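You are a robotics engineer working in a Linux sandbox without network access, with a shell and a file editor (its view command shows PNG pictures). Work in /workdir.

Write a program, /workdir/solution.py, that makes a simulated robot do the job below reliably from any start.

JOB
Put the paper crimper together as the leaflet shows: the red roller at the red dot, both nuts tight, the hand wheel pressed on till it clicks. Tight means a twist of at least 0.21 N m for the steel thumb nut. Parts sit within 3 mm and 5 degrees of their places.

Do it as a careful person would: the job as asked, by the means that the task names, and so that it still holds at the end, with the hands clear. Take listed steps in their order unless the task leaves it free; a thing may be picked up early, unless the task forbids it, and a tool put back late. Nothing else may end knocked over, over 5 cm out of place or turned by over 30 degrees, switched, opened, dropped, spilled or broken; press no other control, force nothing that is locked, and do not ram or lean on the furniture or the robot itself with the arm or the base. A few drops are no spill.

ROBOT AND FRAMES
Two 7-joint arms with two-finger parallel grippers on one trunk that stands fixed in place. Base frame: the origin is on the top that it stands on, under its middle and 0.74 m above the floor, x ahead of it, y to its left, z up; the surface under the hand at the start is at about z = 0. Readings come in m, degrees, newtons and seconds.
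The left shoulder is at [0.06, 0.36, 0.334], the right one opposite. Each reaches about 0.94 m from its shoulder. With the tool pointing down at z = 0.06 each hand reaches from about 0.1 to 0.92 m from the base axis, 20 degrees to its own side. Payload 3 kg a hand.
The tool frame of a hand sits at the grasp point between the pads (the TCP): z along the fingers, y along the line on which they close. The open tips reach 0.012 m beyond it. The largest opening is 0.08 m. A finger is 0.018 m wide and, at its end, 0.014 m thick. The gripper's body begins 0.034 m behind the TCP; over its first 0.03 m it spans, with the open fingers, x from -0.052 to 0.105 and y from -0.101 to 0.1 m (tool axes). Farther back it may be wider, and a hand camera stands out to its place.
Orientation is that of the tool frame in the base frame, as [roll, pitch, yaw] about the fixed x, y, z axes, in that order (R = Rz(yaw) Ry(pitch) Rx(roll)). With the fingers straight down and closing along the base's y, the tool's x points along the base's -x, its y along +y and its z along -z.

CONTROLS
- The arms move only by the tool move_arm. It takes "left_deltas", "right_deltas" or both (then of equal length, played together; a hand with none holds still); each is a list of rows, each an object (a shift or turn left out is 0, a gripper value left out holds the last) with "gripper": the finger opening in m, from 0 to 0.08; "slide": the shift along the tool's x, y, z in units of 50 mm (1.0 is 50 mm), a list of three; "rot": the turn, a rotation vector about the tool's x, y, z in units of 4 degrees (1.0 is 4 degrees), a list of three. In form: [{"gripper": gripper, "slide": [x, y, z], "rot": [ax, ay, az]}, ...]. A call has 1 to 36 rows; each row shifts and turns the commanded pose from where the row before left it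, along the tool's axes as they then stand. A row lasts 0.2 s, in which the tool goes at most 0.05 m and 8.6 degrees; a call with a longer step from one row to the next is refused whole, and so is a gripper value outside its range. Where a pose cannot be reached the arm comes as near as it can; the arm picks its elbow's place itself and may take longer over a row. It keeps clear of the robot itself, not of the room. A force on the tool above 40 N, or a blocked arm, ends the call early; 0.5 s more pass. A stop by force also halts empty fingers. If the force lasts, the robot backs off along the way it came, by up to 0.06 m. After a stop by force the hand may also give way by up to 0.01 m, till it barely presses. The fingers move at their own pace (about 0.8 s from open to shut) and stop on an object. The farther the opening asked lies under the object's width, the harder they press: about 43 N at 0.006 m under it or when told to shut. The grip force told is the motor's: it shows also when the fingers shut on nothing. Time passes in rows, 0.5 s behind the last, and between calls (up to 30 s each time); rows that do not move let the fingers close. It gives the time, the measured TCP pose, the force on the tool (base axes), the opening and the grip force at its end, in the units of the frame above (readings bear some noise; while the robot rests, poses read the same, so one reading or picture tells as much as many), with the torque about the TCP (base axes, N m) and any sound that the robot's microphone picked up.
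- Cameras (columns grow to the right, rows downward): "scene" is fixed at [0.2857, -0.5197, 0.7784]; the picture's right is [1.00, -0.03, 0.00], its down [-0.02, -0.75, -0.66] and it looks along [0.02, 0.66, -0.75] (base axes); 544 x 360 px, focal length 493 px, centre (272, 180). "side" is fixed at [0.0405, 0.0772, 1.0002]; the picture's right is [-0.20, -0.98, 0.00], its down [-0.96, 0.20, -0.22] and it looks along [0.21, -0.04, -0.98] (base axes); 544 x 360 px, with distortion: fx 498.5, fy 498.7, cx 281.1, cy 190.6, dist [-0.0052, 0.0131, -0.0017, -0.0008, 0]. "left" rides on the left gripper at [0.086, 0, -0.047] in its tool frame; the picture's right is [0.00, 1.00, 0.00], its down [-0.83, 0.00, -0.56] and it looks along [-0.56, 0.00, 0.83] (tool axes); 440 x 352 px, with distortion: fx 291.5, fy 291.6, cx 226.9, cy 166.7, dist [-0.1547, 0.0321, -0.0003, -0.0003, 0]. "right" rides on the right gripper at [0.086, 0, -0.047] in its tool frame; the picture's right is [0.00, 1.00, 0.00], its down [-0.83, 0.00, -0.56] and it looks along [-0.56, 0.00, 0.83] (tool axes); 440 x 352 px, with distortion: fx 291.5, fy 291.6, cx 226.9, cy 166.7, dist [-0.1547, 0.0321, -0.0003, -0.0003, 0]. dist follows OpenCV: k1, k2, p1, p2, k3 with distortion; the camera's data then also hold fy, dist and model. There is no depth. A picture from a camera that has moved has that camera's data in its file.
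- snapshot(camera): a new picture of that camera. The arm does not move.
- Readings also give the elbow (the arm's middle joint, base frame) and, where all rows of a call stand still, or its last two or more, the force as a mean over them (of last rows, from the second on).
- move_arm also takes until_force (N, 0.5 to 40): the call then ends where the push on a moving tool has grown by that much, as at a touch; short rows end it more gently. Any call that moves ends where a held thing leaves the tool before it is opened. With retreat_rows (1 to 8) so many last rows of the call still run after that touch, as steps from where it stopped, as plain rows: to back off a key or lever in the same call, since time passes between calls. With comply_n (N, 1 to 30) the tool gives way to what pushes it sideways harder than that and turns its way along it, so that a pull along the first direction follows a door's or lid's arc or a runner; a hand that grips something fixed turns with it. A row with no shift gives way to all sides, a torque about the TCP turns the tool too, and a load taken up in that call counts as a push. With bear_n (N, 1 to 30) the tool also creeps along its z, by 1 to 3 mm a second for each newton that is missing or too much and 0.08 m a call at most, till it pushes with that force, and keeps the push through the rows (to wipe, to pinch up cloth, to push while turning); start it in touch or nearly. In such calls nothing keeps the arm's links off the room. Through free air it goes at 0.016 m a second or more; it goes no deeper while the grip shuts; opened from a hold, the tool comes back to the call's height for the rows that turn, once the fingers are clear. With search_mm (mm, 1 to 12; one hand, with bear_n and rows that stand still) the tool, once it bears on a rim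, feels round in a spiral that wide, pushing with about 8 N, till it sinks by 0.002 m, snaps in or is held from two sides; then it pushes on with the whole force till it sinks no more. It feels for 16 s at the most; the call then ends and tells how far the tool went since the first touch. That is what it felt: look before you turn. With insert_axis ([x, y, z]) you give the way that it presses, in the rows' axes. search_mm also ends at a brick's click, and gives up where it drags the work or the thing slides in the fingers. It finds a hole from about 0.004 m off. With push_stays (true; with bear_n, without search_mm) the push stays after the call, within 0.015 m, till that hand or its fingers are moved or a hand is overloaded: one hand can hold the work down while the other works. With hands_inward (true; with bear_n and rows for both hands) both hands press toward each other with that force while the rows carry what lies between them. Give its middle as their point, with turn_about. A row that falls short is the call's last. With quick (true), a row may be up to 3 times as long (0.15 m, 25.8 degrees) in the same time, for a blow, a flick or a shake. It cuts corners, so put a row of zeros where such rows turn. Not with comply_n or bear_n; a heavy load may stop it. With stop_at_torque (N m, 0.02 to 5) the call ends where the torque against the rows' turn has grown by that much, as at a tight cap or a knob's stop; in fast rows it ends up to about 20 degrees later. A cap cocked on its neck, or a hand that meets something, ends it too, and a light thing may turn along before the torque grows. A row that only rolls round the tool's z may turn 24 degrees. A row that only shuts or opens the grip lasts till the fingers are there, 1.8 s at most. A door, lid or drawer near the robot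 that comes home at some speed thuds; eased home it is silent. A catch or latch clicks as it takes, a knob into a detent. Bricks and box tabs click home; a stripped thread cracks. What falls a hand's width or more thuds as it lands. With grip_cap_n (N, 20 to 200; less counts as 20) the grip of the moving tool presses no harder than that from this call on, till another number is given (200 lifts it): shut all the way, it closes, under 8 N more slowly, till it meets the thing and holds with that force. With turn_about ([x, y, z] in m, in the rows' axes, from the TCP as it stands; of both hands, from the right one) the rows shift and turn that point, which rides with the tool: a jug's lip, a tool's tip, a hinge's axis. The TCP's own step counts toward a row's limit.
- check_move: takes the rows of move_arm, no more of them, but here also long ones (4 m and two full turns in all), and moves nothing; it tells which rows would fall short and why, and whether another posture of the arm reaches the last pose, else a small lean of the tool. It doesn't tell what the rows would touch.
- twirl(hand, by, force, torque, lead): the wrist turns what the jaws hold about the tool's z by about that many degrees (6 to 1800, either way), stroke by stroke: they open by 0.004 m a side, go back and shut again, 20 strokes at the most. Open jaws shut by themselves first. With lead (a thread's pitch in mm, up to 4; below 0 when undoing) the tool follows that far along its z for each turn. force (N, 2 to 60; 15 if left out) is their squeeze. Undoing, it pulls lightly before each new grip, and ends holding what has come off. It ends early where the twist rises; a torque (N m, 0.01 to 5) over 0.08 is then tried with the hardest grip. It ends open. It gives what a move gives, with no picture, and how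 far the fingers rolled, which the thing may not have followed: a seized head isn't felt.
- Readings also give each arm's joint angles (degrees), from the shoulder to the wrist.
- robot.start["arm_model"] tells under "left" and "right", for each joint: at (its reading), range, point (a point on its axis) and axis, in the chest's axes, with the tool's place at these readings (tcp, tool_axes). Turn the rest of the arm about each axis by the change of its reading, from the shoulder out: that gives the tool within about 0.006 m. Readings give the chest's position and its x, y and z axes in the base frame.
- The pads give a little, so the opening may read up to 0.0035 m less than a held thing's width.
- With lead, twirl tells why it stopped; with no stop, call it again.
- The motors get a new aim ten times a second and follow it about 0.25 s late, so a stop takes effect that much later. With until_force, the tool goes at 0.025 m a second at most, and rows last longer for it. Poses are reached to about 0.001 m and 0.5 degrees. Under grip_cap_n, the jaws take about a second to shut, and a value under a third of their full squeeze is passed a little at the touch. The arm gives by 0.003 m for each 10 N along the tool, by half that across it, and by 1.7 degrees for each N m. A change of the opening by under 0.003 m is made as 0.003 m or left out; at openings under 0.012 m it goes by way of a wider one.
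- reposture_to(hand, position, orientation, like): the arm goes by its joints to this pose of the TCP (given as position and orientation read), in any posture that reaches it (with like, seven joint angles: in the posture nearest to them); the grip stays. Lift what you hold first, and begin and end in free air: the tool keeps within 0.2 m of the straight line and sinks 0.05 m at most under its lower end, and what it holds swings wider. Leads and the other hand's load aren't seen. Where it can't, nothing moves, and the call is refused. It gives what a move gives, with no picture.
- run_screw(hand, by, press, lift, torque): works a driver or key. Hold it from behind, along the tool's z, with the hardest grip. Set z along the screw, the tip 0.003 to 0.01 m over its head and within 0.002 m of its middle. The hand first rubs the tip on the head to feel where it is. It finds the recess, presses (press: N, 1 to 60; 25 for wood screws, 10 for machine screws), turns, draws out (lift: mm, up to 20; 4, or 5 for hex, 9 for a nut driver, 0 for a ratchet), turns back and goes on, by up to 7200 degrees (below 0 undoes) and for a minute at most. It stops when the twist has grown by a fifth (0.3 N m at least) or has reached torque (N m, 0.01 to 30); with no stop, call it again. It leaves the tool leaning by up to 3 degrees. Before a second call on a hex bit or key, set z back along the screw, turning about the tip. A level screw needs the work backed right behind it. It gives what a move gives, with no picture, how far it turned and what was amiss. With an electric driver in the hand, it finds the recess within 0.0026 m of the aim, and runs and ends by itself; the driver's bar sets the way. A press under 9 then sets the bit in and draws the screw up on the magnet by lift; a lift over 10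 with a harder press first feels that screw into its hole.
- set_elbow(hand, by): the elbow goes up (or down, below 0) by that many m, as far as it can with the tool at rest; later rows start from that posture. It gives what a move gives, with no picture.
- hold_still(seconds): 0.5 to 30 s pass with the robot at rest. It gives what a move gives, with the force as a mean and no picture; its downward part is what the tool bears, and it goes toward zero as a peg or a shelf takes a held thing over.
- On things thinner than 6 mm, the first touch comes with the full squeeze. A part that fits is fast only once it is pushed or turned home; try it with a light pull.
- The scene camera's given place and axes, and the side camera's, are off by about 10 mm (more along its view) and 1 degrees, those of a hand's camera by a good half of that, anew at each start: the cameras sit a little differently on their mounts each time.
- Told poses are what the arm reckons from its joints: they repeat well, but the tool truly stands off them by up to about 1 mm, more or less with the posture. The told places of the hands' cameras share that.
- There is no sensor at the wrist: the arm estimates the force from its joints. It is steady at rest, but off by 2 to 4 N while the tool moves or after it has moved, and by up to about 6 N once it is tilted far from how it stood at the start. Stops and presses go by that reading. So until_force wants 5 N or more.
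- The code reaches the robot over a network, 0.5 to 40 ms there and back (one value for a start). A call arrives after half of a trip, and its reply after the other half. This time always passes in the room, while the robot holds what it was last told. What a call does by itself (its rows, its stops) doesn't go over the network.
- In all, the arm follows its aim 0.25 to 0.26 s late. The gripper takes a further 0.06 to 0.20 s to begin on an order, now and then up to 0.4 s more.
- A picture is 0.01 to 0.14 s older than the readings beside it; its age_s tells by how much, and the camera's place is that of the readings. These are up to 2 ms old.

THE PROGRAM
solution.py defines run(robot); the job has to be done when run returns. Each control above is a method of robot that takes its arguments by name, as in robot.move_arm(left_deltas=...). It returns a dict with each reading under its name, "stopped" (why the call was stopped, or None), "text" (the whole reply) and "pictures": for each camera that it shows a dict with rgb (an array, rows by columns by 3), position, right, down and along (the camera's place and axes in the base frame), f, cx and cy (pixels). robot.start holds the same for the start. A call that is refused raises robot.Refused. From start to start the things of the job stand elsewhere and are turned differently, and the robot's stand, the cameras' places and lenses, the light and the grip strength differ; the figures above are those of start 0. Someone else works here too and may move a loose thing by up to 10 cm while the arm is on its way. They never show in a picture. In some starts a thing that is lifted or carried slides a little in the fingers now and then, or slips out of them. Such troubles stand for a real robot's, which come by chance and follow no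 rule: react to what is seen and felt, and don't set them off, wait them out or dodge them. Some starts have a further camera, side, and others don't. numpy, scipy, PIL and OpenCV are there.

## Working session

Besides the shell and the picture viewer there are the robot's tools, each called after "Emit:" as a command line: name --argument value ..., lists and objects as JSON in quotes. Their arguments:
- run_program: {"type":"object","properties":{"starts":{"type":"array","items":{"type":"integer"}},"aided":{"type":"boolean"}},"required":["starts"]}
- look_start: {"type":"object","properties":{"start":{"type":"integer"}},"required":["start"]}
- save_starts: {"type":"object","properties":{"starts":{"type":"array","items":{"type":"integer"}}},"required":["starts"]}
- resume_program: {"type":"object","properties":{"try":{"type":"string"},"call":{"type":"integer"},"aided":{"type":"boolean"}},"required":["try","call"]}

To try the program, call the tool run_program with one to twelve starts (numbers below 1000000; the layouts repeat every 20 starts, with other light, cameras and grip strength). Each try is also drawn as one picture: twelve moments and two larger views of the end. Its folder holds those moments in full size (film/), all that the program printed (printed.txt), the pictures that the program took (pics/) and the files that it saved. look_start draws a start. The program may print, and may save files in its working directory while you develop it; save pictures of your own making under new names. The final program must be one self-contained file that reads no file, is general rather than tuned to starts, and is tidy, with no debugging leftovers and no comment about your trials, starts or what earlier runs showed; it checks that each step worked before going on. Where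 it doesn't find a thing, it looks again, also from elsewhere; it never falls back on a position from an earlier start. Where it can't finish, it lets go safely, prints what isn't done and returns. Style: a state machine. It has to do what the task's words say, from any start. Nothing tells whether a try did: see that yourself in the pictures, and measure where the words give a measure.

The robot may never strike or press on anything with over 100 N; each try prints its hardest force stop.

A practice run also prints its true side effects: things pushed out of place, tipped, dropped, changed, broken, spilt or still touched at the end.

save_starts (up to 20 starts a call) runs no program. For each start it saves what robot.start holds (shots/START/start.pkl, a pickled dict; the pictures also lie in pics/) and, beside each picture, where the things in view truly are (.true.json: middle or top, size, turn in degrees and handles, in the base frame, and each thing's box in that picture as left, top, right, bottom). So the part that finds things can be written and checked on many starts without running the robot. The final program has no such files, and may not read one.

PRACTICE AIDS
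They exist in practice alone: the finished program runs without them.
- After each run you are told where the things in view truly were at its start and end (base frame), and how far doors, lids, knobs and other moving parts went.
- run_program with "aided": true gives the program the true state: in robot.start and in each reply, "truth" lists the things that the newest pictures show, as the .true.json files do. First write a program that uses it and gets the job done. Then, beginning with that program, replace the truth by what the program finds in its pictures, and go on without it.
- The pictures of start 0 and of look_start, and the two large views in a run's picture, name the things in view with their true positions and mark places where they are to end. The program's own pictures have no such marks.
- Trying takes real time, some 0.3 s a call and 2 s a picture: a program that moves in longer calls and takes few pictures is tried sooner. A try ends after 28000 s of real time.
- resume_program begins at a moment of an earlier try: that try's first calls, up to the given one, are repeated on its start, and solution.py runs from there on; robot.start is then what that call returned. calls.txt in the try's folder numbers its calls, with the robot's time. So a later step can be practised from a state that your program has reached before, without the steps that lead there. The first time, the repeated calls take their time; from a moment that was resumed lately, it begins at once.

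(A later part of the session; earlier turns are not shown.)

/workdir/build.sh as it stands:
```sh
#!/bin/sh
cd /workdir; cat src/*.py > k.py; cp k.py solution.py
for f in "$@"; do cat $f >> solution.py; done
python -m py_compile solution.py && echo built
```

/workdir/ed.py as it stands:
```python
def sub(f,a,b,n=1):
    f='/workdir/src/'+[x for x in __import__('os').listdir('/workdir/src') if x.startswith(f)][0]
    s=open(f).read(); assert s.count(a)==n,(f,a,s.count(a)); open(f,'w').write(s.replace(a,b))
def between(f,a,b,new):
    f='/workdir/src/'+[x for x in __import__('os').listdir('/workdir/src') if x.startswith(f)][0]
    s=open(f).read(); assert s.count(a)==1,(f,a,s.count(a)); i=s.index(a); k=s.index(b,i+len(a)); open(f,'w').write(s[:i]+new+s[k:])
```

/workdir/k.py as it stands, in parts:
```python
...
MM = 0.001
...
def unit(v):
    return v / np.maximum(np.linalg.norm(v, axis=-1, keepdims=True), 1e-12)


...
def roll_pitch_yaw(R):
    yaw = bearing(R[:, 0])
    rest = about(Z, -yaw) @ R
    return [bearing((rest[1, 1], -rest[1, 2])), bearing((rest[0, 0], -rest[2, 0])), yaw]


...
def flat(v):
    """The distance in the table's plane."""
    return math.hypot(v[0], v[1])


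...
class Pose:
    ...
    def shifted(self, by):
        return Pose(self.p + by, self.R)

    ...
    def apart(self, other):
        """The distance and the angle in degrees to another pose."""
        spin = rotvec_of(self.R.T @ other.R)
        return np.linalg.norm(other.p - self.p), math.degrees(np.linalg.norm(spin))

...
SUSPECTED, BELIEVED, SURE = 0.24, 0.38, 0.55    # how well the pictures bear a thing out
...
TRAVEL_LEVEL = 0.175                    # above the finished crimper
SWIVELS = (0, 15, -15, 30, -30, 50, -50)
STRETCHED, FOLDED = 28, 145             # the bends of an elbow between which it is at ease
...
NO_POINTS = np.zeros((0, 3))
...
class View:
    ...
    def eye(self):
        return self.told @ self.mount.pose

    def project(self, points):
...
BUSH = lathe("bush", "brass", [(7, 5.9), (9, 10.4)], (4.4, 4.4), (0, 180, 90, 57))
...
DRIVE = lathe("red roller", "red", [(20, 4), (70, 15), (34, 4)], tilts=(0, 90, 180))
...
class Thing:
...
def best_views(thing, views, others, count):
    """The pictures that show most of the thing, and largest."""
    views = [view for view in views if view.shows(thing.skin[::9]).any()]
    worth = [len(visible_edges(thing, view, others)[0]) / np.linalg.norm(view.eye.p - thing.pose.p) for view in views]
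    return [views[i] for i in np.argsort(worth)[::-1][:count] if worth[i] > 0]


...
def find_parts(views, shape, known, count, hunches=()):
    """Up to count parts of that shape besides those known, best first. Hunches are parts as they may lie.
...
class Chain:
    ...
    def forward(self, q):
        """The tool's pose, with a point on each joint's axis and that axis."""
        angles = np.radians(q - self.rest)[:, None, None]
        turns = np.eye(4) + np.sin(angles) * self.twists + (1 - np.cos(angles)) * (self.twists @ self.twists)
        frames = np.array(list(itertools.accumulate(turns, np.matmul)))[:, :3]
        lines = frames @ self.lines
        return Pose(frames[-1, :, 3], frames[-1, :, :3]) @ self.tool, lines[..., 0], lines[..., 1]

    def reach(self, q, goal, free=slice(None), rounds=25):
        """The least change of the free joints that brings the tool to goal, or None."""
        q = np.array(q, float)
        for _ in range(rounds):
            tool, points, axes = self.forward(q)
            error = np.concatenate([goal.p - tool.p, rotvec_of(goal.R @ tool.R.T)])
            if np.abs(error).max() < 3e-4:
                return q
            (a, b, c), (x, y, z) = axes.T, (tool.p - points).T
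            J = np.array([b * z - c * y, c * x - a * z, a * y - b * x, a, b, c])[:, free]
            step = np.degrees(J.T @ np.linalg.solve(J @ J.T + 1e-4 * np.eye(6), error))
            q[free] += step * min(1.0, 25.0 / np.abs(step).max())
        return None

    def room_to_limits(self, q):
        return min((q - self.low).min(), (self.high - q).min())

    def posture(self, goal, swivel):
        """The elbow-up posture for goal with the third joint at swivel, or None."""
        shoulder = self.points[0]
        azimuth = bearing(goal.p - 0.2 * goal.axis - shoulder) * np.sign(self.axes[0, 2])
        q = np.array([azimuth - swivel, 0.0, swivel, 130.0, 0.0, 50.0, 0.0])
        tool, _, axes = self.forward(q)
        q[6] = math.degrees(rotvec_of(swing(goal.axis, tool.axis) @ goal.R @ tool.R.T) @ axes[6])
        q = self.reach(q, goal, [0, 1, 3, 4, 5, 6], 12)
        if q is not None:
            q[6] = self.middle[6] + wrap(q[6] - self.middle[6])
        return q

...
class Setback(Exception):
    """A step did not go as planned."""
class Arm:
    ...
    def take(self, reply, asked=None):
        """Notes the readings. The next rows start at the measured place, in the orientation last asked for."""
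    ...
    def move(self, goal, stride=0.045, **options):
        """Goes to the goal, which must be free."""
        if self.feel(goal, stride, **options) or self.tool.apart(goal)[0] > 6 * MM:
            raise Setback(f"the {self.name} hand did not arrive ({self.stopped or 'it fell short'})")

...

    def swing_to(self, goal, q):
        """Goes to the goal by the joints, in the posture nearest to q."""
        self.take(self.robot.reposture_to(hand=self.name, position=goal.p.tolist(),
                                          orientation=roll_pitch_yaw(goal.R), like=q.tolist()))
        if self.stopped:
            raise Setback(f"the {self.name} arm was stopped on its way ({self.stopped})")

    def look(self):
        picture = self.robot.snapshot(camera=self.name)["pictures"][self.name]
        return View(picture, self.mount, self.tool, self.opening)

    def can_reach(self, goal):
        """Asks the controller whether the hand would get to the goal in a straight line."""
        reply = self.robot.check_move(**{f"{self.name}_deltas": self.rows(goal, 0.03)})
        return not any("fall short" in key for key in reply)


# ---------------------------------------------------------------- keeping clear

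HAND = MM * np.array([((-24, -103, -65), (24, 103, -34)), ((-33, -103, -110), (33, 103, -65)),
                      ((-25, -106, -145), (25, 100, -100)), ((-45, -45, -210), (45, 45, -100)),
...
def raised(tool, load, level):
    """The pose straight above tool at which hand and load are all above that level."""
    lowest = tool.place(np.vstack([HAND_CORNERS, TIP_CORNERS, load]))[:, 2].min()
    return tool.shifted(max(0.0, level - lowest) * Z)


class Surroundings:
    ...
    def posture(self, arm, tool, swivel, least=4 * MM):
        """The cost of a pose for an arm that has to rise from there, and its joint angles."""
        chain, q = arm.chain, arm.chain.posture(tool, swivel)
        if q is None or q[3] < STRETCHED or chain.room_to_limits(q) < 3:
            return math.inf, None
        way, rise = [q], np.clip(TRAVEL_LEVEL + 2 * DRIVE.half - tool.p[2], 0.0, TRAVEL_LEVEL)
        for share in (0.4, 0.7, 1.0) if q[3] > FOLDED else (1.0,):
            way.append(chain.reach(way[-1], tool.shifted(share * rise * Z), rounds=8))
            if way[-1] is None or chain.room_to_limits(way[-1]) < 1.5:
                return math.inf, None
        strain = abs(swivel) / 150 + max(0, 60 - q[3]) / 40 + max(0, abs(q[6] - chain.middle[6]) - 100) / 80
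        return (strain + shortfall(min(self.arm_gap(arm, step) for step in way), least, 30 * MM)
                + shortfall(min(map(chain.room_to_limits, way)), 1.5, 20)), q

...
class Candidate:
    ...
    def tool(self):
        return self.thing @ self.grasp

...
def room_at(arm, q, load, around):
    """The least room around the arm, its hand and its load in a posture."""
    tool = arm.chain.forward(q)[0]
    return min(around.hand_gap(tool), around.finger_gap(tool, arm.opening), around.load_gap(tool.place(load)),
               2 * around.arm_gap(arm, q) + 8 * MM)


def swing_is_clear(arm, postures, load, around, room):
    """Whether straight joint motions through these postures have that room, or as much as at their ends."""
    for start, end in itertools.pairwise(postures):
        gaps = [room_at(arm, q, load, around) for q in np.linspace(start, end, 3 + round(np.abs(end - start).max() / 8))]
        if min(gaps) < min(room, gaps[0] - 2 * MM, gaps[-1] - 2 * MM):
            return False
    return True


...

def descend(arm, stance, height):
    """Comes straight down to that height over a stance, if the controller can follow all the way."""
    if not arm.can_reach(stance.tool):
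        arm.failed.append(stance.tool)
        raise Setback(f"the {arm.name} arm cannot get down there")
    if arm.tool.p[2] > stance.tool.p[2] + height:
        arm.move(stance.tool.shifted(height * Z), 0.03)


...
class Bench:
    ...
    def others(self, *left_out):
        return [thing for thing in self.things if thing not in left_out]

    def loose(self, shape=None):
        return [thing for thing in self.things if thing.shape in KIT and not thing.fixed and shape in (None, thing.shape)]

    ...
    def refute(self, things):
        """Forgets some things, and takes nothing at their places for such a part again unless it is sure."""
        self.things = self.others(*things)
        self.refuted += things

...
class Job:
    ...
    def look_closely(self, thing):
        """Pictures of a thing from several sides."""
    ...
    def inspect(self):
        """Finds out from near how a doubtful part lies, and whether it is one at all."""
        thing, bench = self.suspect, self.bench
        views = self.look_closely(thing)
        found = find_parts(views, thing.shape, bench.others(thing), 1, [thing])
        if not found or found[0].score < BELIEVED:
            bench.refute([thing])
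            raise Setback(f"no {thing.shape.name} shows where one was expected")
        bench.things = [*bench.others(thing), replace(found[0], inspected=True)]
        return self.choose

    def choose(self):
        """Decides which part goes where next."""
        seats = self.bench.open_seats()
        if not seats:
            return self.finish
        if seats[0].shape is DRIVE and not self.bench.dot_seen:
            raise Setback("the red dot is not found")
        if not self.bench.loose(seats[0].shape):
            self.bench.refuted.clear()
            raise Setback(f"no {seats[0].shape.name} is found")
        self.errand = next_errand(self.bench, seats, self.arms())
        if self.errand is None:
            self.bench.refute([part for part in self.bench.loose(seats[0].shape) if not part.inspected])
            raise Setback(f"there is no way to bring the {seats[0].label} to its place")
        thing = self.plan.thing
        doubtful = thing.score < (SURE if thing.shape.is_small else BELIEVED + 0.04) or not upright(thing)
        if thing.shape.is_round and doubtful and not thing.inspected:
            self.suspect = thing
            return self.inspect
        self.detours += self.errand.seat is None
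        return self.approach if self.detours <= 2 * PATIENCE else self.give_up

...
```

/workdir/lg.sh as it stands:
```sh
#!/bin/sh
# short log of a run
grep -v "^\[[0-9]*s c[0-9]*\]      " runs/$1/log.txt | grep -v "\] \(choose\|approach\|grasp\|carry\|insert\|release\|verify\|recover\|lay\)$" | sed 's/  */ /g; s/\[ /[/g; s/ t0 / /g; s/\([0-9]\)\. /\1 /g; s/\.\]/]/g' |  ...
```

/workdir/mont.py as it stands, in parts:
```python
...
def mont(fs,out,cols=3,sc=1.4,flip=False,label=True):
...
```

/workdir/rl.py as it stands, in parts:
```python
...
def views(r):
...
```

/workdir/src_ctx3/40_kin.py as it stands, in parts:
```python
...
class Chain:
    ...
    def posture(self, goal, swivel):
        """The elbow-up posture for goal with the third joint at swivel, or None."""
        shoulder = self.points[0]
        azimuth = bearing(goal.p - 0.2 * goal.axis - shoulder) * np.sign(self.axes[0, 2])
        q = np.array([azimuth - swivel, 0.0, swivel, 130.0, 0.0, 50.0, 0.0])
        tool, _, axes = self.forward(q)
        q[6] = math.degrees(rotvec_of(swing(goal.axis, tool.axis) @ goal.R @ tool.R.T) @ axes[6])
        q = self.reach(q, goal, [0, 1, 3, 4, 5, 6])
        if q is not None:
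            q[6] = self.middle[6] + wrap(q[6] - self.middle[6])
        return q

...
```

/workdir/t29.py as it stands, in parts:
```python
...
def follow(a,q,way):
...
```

```bash
cd /workdir && python - <<'E'
from ed import *
between('60','def swing_is_clear','def descend','''def way_is_clear(arm, postures, load, around, room):
    """Whether straight joint motions through these postures have that room, or as much as at the two ends."""
    gaps = [room_at(arm, q, load, around) for start, end in itertools.pairwise(postures)
            for q in np.linspace(start, end, 2 + round(np.abs(end - start).max() / 7))]
    return min(gaps) >= min(room, gaps[0] - 2 * MM, gaps[-1] - 2 * MM)


def way_out(tool, load, extra, inward):
    """Three poses: over tool at the travelling level, higher by extra, and then further in toward the open middle."""
    high = raised(tool, load, TRAVEL_LEVEL + extra)
    across = (OPEN_MIDDLE - tool.p) * (1, 1, 0)
    return [raised(tool, load, TRAVEL_LEVEL), high, high.shifted(min(inward, flat(across)) * unit(across))]


def travel(arm, goal, q, around, load=NO_POINTS):
    """Rises, and swings over the bench to above the goal, whose joint angles are q."""
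    for room, homes, (extra, inward) in itertools.product((12 * MM, 5 * MM), ([], [arm.home]), DETOURS):
        out, back = way_out(arm.aim, load, extra, inward), way_out(goal, load, extra, inward)
        leaving, coming = arm.chain.follow(arm.q, out, -20), arm.chain.follow(q, back, 0)
        if not (leaving and coming and way_is_clear(arm, leaving + homes + coming[::-1], load, around, room)):
            continue
        if not (arm.glide(out[1]) and arm.glide(out[2])):
            continue
        if np.abs(arm.q - leaving[-1]).max() > 8 and not way_is_clear(arm, [arm.q, *homes, coming[-1]], load, around, room):
            continue
        if all(arm.swing_to(arm.chain.forward(home)[0], home) for home in homes):
            if arm.swing_to(back[2], coming[-1]) and arm.glide(back[1]):
                return
    arm.failed.append(goal)
    raise Setback(f"the {arm.name} arm finds no clear way")


''')
sub('40','''    def posture(self, goal, swivel):''','''    def follow(self, q, poses, margin):
        """The postures that go through some poses from q on, if all keep that margin to the joints' limits."""
        way = []
        for pose in poses:
            q = self.reach(q, pose)
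            if q is None or self.room_to_limits(q) < margin:
                return None
            way.append(q)
        return way

    def posture(self, goal, swivel):''')
sub('40','rounds=25):','rounds=12):')
sub('40','[0, 1, 3, 4, 5, 6], 12)','[0, 1, 3, 4, 5, 6])')
sub('40','''def reach(self, q, goal, free=slice(None), rounds=12):''','''def reach(self, q, goal, free=slice(None)):''')
sub('40','''for _ in range(rounds):''','''for _ in range(12):''')
between('50','''        way, rise = [q], np.clip''','''        strain =''','''        rise = np.clip(TRAVEL_LEVEL + 2 * DRIVE.half - tool.p[2], 0.0, TRAVEL_LEVEL)
        shares = (0, 0.4, 0.7, 1) if q[3] > FOLDED else (0, 1)
        way = chain.follow(q, [tool.shifted(share * rise * Z) for share in shares], 1.5)
        if way is None:
            return math.inf, None
''')
between('45','''    def swing_to(self''','''    def look(self''','''    def swing_to(self, goal, q):
        """Goes to the goal by the joints, in the posture nearest to q; tells whether the controller found a way."""
        try:
            self.take(self.robot.reposture_to(hand=self.name, position=goal.p.tolist(),
                                              orientation=roll_pitch_yaw(goal.R), like=q.tolist()))
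        except self.robot.Refused:
            return False
        if self.stopped:
            raise Setback(f"the {self.name} arm was stopped on its way ({self.stopped})")
        return True

    def glide(self, goal):
        """Goes straight to the goal if the controller can follow all the way, and tells whether it can."""
        if self.aim.apart(goal)[0] > 3 * MM:
            if not self.can_reach(goal):
                return False
            self.move(goal)
        return True

''')
sub('05','''SWIVELS =''','''OPEN_MIDDLE = np.array([0.38, 0.05, 0.0])
# Where room is short, a swing starts and ends so much higher, and so much nearer to the open middle.
DETOURS = ((0, 0), (0.04, 0), (0, 0.07), (0.04, 0.07), (0, 0.14), (0.09, 0), (0.09, 0.14), (0.15, 0.07), (0.22, 0.14))
SWIVELS =''')
sub('80','''        views = self.look_closely(thing)
        found = find_parts(views, thing.shape, bench.others(thing), 1, [thing])
        if not found or found[0].score < BELIEVED:
''','''        views = self.look_closely(thing)
        found = find_parts(views, thing.shape, bench.others(thing), 1, [thing]) if views else [thing]
        if not found or views and found[0].score < BELIEVED:
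''')
sub('80','''            self.bench.refute([part for part in self.bench.loose(seats[0].shape) if not part.inspected])
''','''            self.bench.refute([part for part in self.bench.loose(seats[0].shape) if not part.inspected])
            self.left.failed, self.right.failed = [], []
''')
E
./build.sh; sed -n '/c34\]   PLAN/,/c66\]/p' runs/034_start14/log.txt | sed 's/  */ /g' | cut -c1-170 | sed -n '9,22p'; ./lg.sh 034_start14 | sed -n '/c376/,$p' | cut -c1-210 | head -12; for r in runs/034* runs/032*; do grep -h -A1 "verify" $r/log.txt | grep seating; done | awk '{print $5,$4}' | sed 's/\[.* / /' | sort | awk '{a[$1]=a[$1]" "$NF} END{for(k in a) print k,a[k]}'
```

```text
built
[197s c42] move_ r [425.3 53.7 40.1] w35.4 F [0.6, 1.2, -0.8] {'until_force': 10} 
[197s c43] move_ r [425.3 53.7 40.1] w20.1 F [0.6, 1.3, -0.7] 
[198s c44] move_ r [425. 53.4 64.4] w20.1 F [-1.0, 0.2, -1.5] 
[198s c44] carry
[199s c45] move_ r [424.4 53.6 197.7] w20.1 F [1.0, -0.8, -1.9] 
[200s c46] repos r [408.4 60.8 197.9] w0.0 F [0.3, -0.1, 0.6] stopped (right hand): the held thing left the tool; the commanded pose is now the measured one thud 
[200s c46] SETBACK the right arm was stopped on its way (stopped (right hand): the held thing left the tool; the commanded pose is now the measured one)
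[200s c46] recover
[200s c46] survey
[200s c47] repos r [ 319.8 -150.1 314.8] w0.0 F [1.9, -0.2, -0.8] 
[201s c48] move_ r [ 319.9 -150.1 314.7] w79.9 F [1.9, -0.2, -0.8] 
[201s c49] move_ r [ 319.9 -150.1 314.7] w79.9 F [1.8, -0.1, -0.8] 
[202s c51] move_ r [320. 51. 316.1] w79.9 F [0.6, 1.6, -0.9] 
[203s c53] move_ r [320.1 199.5 314.8] w79.9 F [1.2, -0.9, -2.1] 
[747s c376] seating 0.45 bush[408.3 59.7 19 ] s0.73 1
[747s c376] seating 0.45 bush[408.3 59.7 19 ] s1.00 1
[747s c376] true seat [-0.3 -0.7 0 ] 0
[754s c376] PLAN 8s right idle roller[509.4 147 55 ] s0.54 -> table[555 -215 55] cost 0.5 hold [0 0 49] | yaw-0 pit-0 o22 c0.0 | yaw-0 pit-0 o22 c0.3
[759s c383] err [0.1 0 0 ]
[768s c394] inspect
[779s c407] walls [747.6 533 ] dot True base [408.3 75.2 9 ] 89.9 plate[234.1 100.7 5 ] s0.74; sleeve[485.1 -128.8 66 ] s0.85; sleeve[479.3 316.4 66 ] s0.83; bush[263.1 -
[782s c407] PLAN 3s left red roller[475.3 34.3 15 ] t90 s0.31 -> ('red roller', -15.5) cost 10.0 hold [-7 0 6] | yaw177 pit-0 o44 c2.9 | yaw170 pit-90 o44 c3.9
[782s c407] inspect
[794s c421] SETBACK no red roller shows where one was expected
[796s c423] survey
[833s c457] walls [747.6 533 ] dot True base [408.3 75.2 9 ] 89.9 plate[234.3 100.5 5 ] s0.74; sleeve[485.2 -128.8 66 ] s0.85; sleeve[479.3 316.3 66 ] s0.83; bush[263 -53
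nut  0.48 0.51 0.56 0.56 0.57 0.57 0.57 0.57 0.58 0.63
red  0.00 0.00 0.00 0.00 0.00 0.29 0.50 0.50 0.52 0.53 0.54
hand  0.42 0.44 0.46 0.47
plate  0.55 0.59 0.60 0.61 0.63 0.67
bush  0.45 0.64 0.64 0.66 0.66 0.66 0.67 0.67 0.68 0.68 0.68 0.70 0.70 0.70 0.70 0.71 0.71 0.72 0.72 0.72 0.72 0.72 0.72 0.72 0.72 0.72 0.72 0.73 0.73 0.75 0.77
idle  0.44 0.44 0.44 0.46 0.48 0.48 0.48 0.49 0.51
sleeve  0.50 0.55 0.57 0.57 0.58 0.60 0.60 0.62 0.62 0.62 0.62 0.62 0.63 0.64 0.66 0.68 0.72
```

```bash
cd /workdir && cat > t35.py <<'E'
from rl import *; from mont import mont
A=views('034_start14'); ims=[]
for lo,hi,p,k in ((46,66,(.408,.06,.02),3),(407,421,(.474,.037,.023),3)):
    V=[v for v in A if lo<v.n<=hi]; t=Thing(BUSH,Pose(np.array(p),np.eye(3)))
    for v in best_views(t,V,[],k):
        c=v.project(t.pose.p); s=90 if lo<100 else 270; ims.append(cv2.resize(np.clip(cv2.getRectSubPix(v.image,(s,s),tuple(map(float,c)))[:,:,::-1]*130,0,255).astype(np.uint8),(270,270),interpolation=cv2.INTER_CUBIC))
mont(ims,'/tmp/m.png',3,1.2)
print([(x['name'],x['centre'],x['tilt'],x['yaw']) for x in V[-1].truth if 'roller' in x['name']])
E
python t35.py
```

```text
[('idle roller', [0.555, -0.214, 0.055], 0, 12.0), ('drive roller', [0.474, 0.037, 0.023], 108, -80.0)]
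```

View /tmp/m.png

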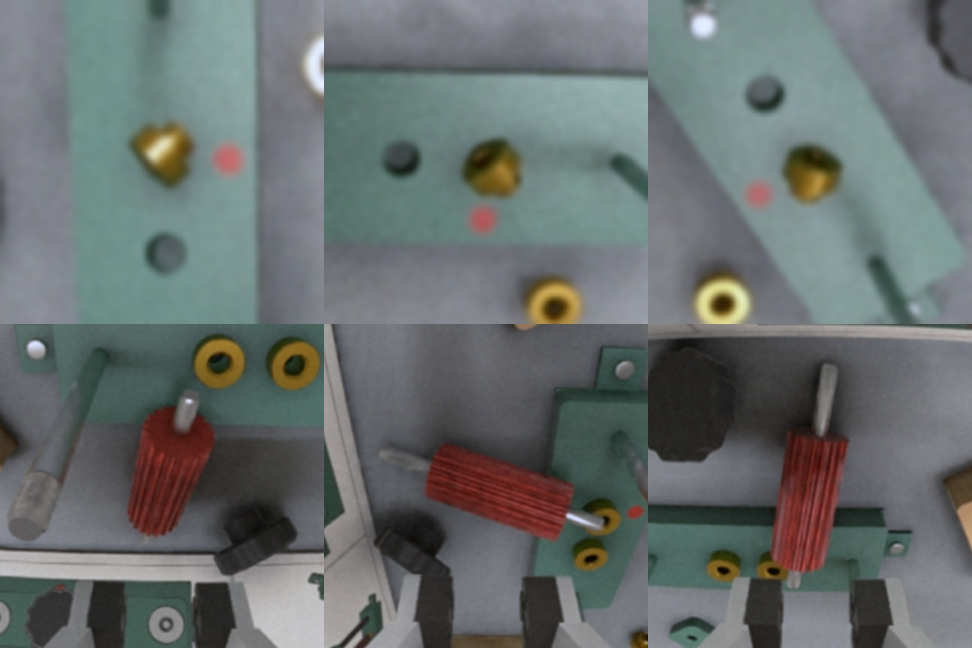

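```bash
cd /workdir && ls && wc -l src/* && cat build.sh && cat dev.py
```

```text
__pycache__
build.sh
cal.pkl
cam.py
data.py
dev.py
dev_collect.py
dims.py
draw.py
dry.py
ed.py
ex0.py
ex1.py
k.py
lg.sh
lib0.py
mont.py
o1
o2
pics
rl.py
runs
shots
show.py
solution.py
src
src_ctx3
start0
t1.py
t10.py
t11.py
t12.py
t13.py
t14.py
t2.py
t20.py
t21.py
t22.py
t23.py
t24.py
t25.py
t26.py
t27.py
t28.py
t29.py
t3.py
t30.py
t31.py
t32.py
t33.py
t34.py
t35.py
t4.py
t5.py
t6.py
t7.py
t8.py
t9.py
t_kin.py
truth.py
tw.sh
v
why.py
   110 src/00_head.py
    29 src/05_dims.py
   147 src/10_view.py
   185 src/15_shapes.py
   142 src/20_fit.py
   285 src/25_find.py
    85 src/40_kin.py
   109 src/45_arm.py
   128 src/50_room.py
   231 src/55_plan.py
    50 src/60_travel.py
   199 src/70_bench.py
   168 src/75_errands.py
   401 src/80_job.py
  2269 total
#!/bin/sh
cd /workdir; cat src/*.py > k.py; cp k.py solution.py
for f in "$@"; do cat $f >> solution.py; done
python -m py_compile solution.py && echo built


# ================================================================ development hooks
import pickle, time, os, traceback
np.set_printoptions(precision=1, suppress=True, linewidth=200)
LOG=open('log.txt','w'); T0=time.time(); VIEWS=[]; CUR={'state':'','truth':None,'n':0}
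def log(*a): print(f'[{time.time()-T0:.0f}s c{CUR["n"]}]',*a,file=LOG,flush=True)
TN={BUSH:'brass bush',NUT:'steel thumb nut',WHEEL:'hand wheel',SLEEVE:'spacer sleeve',DRIVE:'drive roller',IDLER:'idle roller',PLATE:'bearing plate',BLOCK:'parts block'}
def desc(t): return f"{t.shape.name}{t.pose.p*1e3} t{t.tilt:.0f} s{t.score:.2f}"
def true_of(t):
    c=[x for x in (CUR['truth'] or []) if x['name']==TN.get(t.shape)]
    return min(c,key=lambda x:np.linalg.norm(x['centre']-t.pose.p)) if c else None
LIMIT=900; P0=time.process_time()
def watch():
    if time.process_time()-P0>LIMIT: log('WATCHDOG'); raise RuntimeError('watchdog')
_plan_move=plan_move
def plan_move(*a,**k):
    watch(); return _plan_move(*a,**k)
class Spy:
    def __init__(s,r): s.r=r; s.start=r.start; s.Refused=r.Refused
    def __getattr__(s,n):
        def f(**k):
            CUR['n']+=1; watch()
            try: r=getattr(s.r,n)(**k)
            except s.r.Refused as e: log('   REFUSED',n,e); raise
            if n=='snapshot': CUR['truth']=r.get('truth'); CUR['pic']=r['pictures'][k['camera']]
            elif n=='check_move':
                if any('fall short' in q for q in r): log('   check',r['text'][:200])
            else:
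                h=k.get('hand') or ('left' if 'left_deltas' in k else 'right')
                o={a:b for a,b in k.items() if a in('until_force','search_mm','stop_at_torque','torque')}
                log('    ',n[:5],h[0],np.array(r[h+'_position'])*1e3,'w%.1f'%(r[h+'_gripper_width']*1e3),'F',r[h+'_force'],o or '',(r.get('stopped') or '')[:110].replace('stopped in ',''),r.get('heard') or '',r.get('fingers rolled') or '')
            return r
        return f
_look=Arm.look
def look(self):
    v=_look(self); j=CUR['job']
    VIEWS.append(dict(tag=CUR['state'],truth=CUR['truth'],hand=self.name,pic=dict(CUR['pic'],rgb=np.asarray(CUR['pic']['rgb'],np.uint8)),p=self.tool.p,R=self.tool.R,w=self.opening,q=self.q,n=CUR['n'],
        err=self.mount.error,grey=self.mount.grey,things=[(t.shape.name,t.pose.p,t.pose.R,t.fixed) for t in j.bench.things],
        held=j.held and (j.held.shape.name,j.hold.pose.p,j.hold.pose.R)))
    return v
Arm.look=look
_check=Bench.check
def check(self,views):
    before={t:t.pose for t in self.things}; g=_check(self,views)
    for t in g:
        x=true_of(t); log('  GONE',desc(t),x and (x['centre'],x['tilt']))
    return g
Bench.check=check
def snap_state(j):
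    b=j.bench
    return dict(things=[(t.shape.name,t.pose.p,t.pose.R,t.fixed,t.score,t.inspected) for t in b.things],clutter=b.clutter,walls=b.walls,dot=b.dot_seen,arm=j.arm.name,n=CUR['n'],
      mounts={a.name:(a.mount.error,a.mount.grey) for a in (j.left,j.right)},failed={a.name:[(p.p,p.R) for p in a.failed] for a in (j.left,j.right)})
STATES=[]
def wrap_state(name):
    f=getattr(Job,name)
    def g(self):
        CUR['state']=name; CUR['job']=self; log(name); t=time.time()
        if name=='choose': STATES.append(snap_state(self))
        if name==globals().get('STOP_AT'): return None
        try: r=f(self)
        except Setback as e: log('  SETBACK',e); raise
        if name in('begin','survey','inspect'):
            log('  walls',self.bench.walls*1e3,'dot',self.bench.dot_seen,'base',self.bench.base.pose.p*1e3,'%.1f'%bearing(self.bench.base.pose.R[:,0]),'; '.join(desc(t) for t in self.bench.loose()))
        if name=='choose' and r!=self.finish:
            p=self.plan; yp=lambda s:f"yaw{bearing(np.cross(Z,s.tool.R[:,1])*-1):.0f} pit{math.degrees(math.asin(np.clip(-s.tool.R[2,0],-1,1))):.0f} o{s.opening*1e3:.0f} c{s.cost:.1f}"
            log(f"  PLAN {time.time()-t:.0f}s",p.arm.name,desc(p.thing),'->',self.errand.seat and (self.errand.seat.label,self.errand.seat.x) or f"table{p.put.thing.p*1e3} t{angle_between(p.put.thing.axis,Z):.0f}",f"cost {p.cost:.1f} hold",p.hold.pose.p*1e3,'|',yp(p.pick),'|',yp(p.put))
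        if name=='approach' and (x:=true_of(self.plan.thing)): log('  err',(self.plan.thing.pose.p-x['centre'])*1e3)
        if name=='carry' and globals().get('SLID'):
            v=self.arm.look(); x=true_of(self.held)
            if x: log('  slid',(x['centre']-self.held.pose.p)@self.arm.tool.R*1e3,'tilt',x['tilt'],'%.1f'%self.held.tilt)
        if name=='insert' and self.held: log('  over seat',(self.held.pose.p-self.plan.put.thing.p)*1e3)
        if name=='verify' and (x:=true_of(self.plan.thing)): log('  true seat',(x['centre']-self.plan.thing.pose.p)*1e3,x['tilt'])
        return r
    g.__name__=name; setattr(Job,name,g)
for n in 'begin survey inspect choose approach grasp carry lay insert screw tighten press release verify recover give_up finish'.split(): wrap_state(n)
_seating=seating
def seating(thing,views,others):
    r=_seating(thing,views,others)
    if CUR['state']!='survey' or (r<.3)==(thing in others): log('  seating %.2f'%r,desc(thing),len(views))
    return r
_tw=Job.twists
def twists(self,m):
    for r in _tw(self,m): log('  twist %.2f'%r); yield r
Job.twists=twists
_sag=sag
def sag(t,v):
    r=_sag(t,v); x=true_of(t); log('  sag %.1f'%(r*1e3),x and (x['centre']-t.pose.p)*1e3); return r
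SHAPES={s.name:s for s in (BASE,PLATE,BLOCK,LEAFLET,BUSH,NUT,WHEEL,SLEEVE,DRIVE,IDLER,PEG)}
def restore(j,st):
    b=j.bench; b.things=[Thing(SHAPES[n],Pose(p,R),f,s,i) for n,p,R,f,s,i in st['things']]; b.base=b.things[0]
    b.clutter,b.walls,b.dot_seen=st['clutter'],st['walls'],st['dot']; j.arm=getattr(j,st['arm'])
    b.backdrop=Surroundings([t for t in b.things if t.shape is LEAFLET][0].skin,b.walls)
    for a in (j.left,j.right):
        a.mount.correct(st['mounts'][a.name][0]); a.mount.grey=st['mounts'][a.name][1]; a.failed=[Pose(*x) for x in st['failed'][a.name]]
def run(robot):
    import builtins; out=[]
    global print
    try:
        if globals().get('RESUME'):
            st=[s for s in pickle.load(open(f'/workdir/runs/{RESUME[0]}/states.pkl','rb')) if s['n']==RESUME[1]][0]
            s0=pickle.load(open('/workdir/shots/0/start.pkl','rb')); robot.start=dict(s0,**robot.hold_still(seconds=0.5)); CUR['n']=RESUME[1]+1
            j=Job(Spy(robot)); restore(j,st); j.begin=j.choose
        else: j=Job(Spy(robot))
        j.run()
    finally:
        pickle.dump(VIEWS,open('views.pkl','wb')); pickle.dump(STATES,open('states.pkl','wb')); log('END cpu %.0f'%(time.process_time()-P0))
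```

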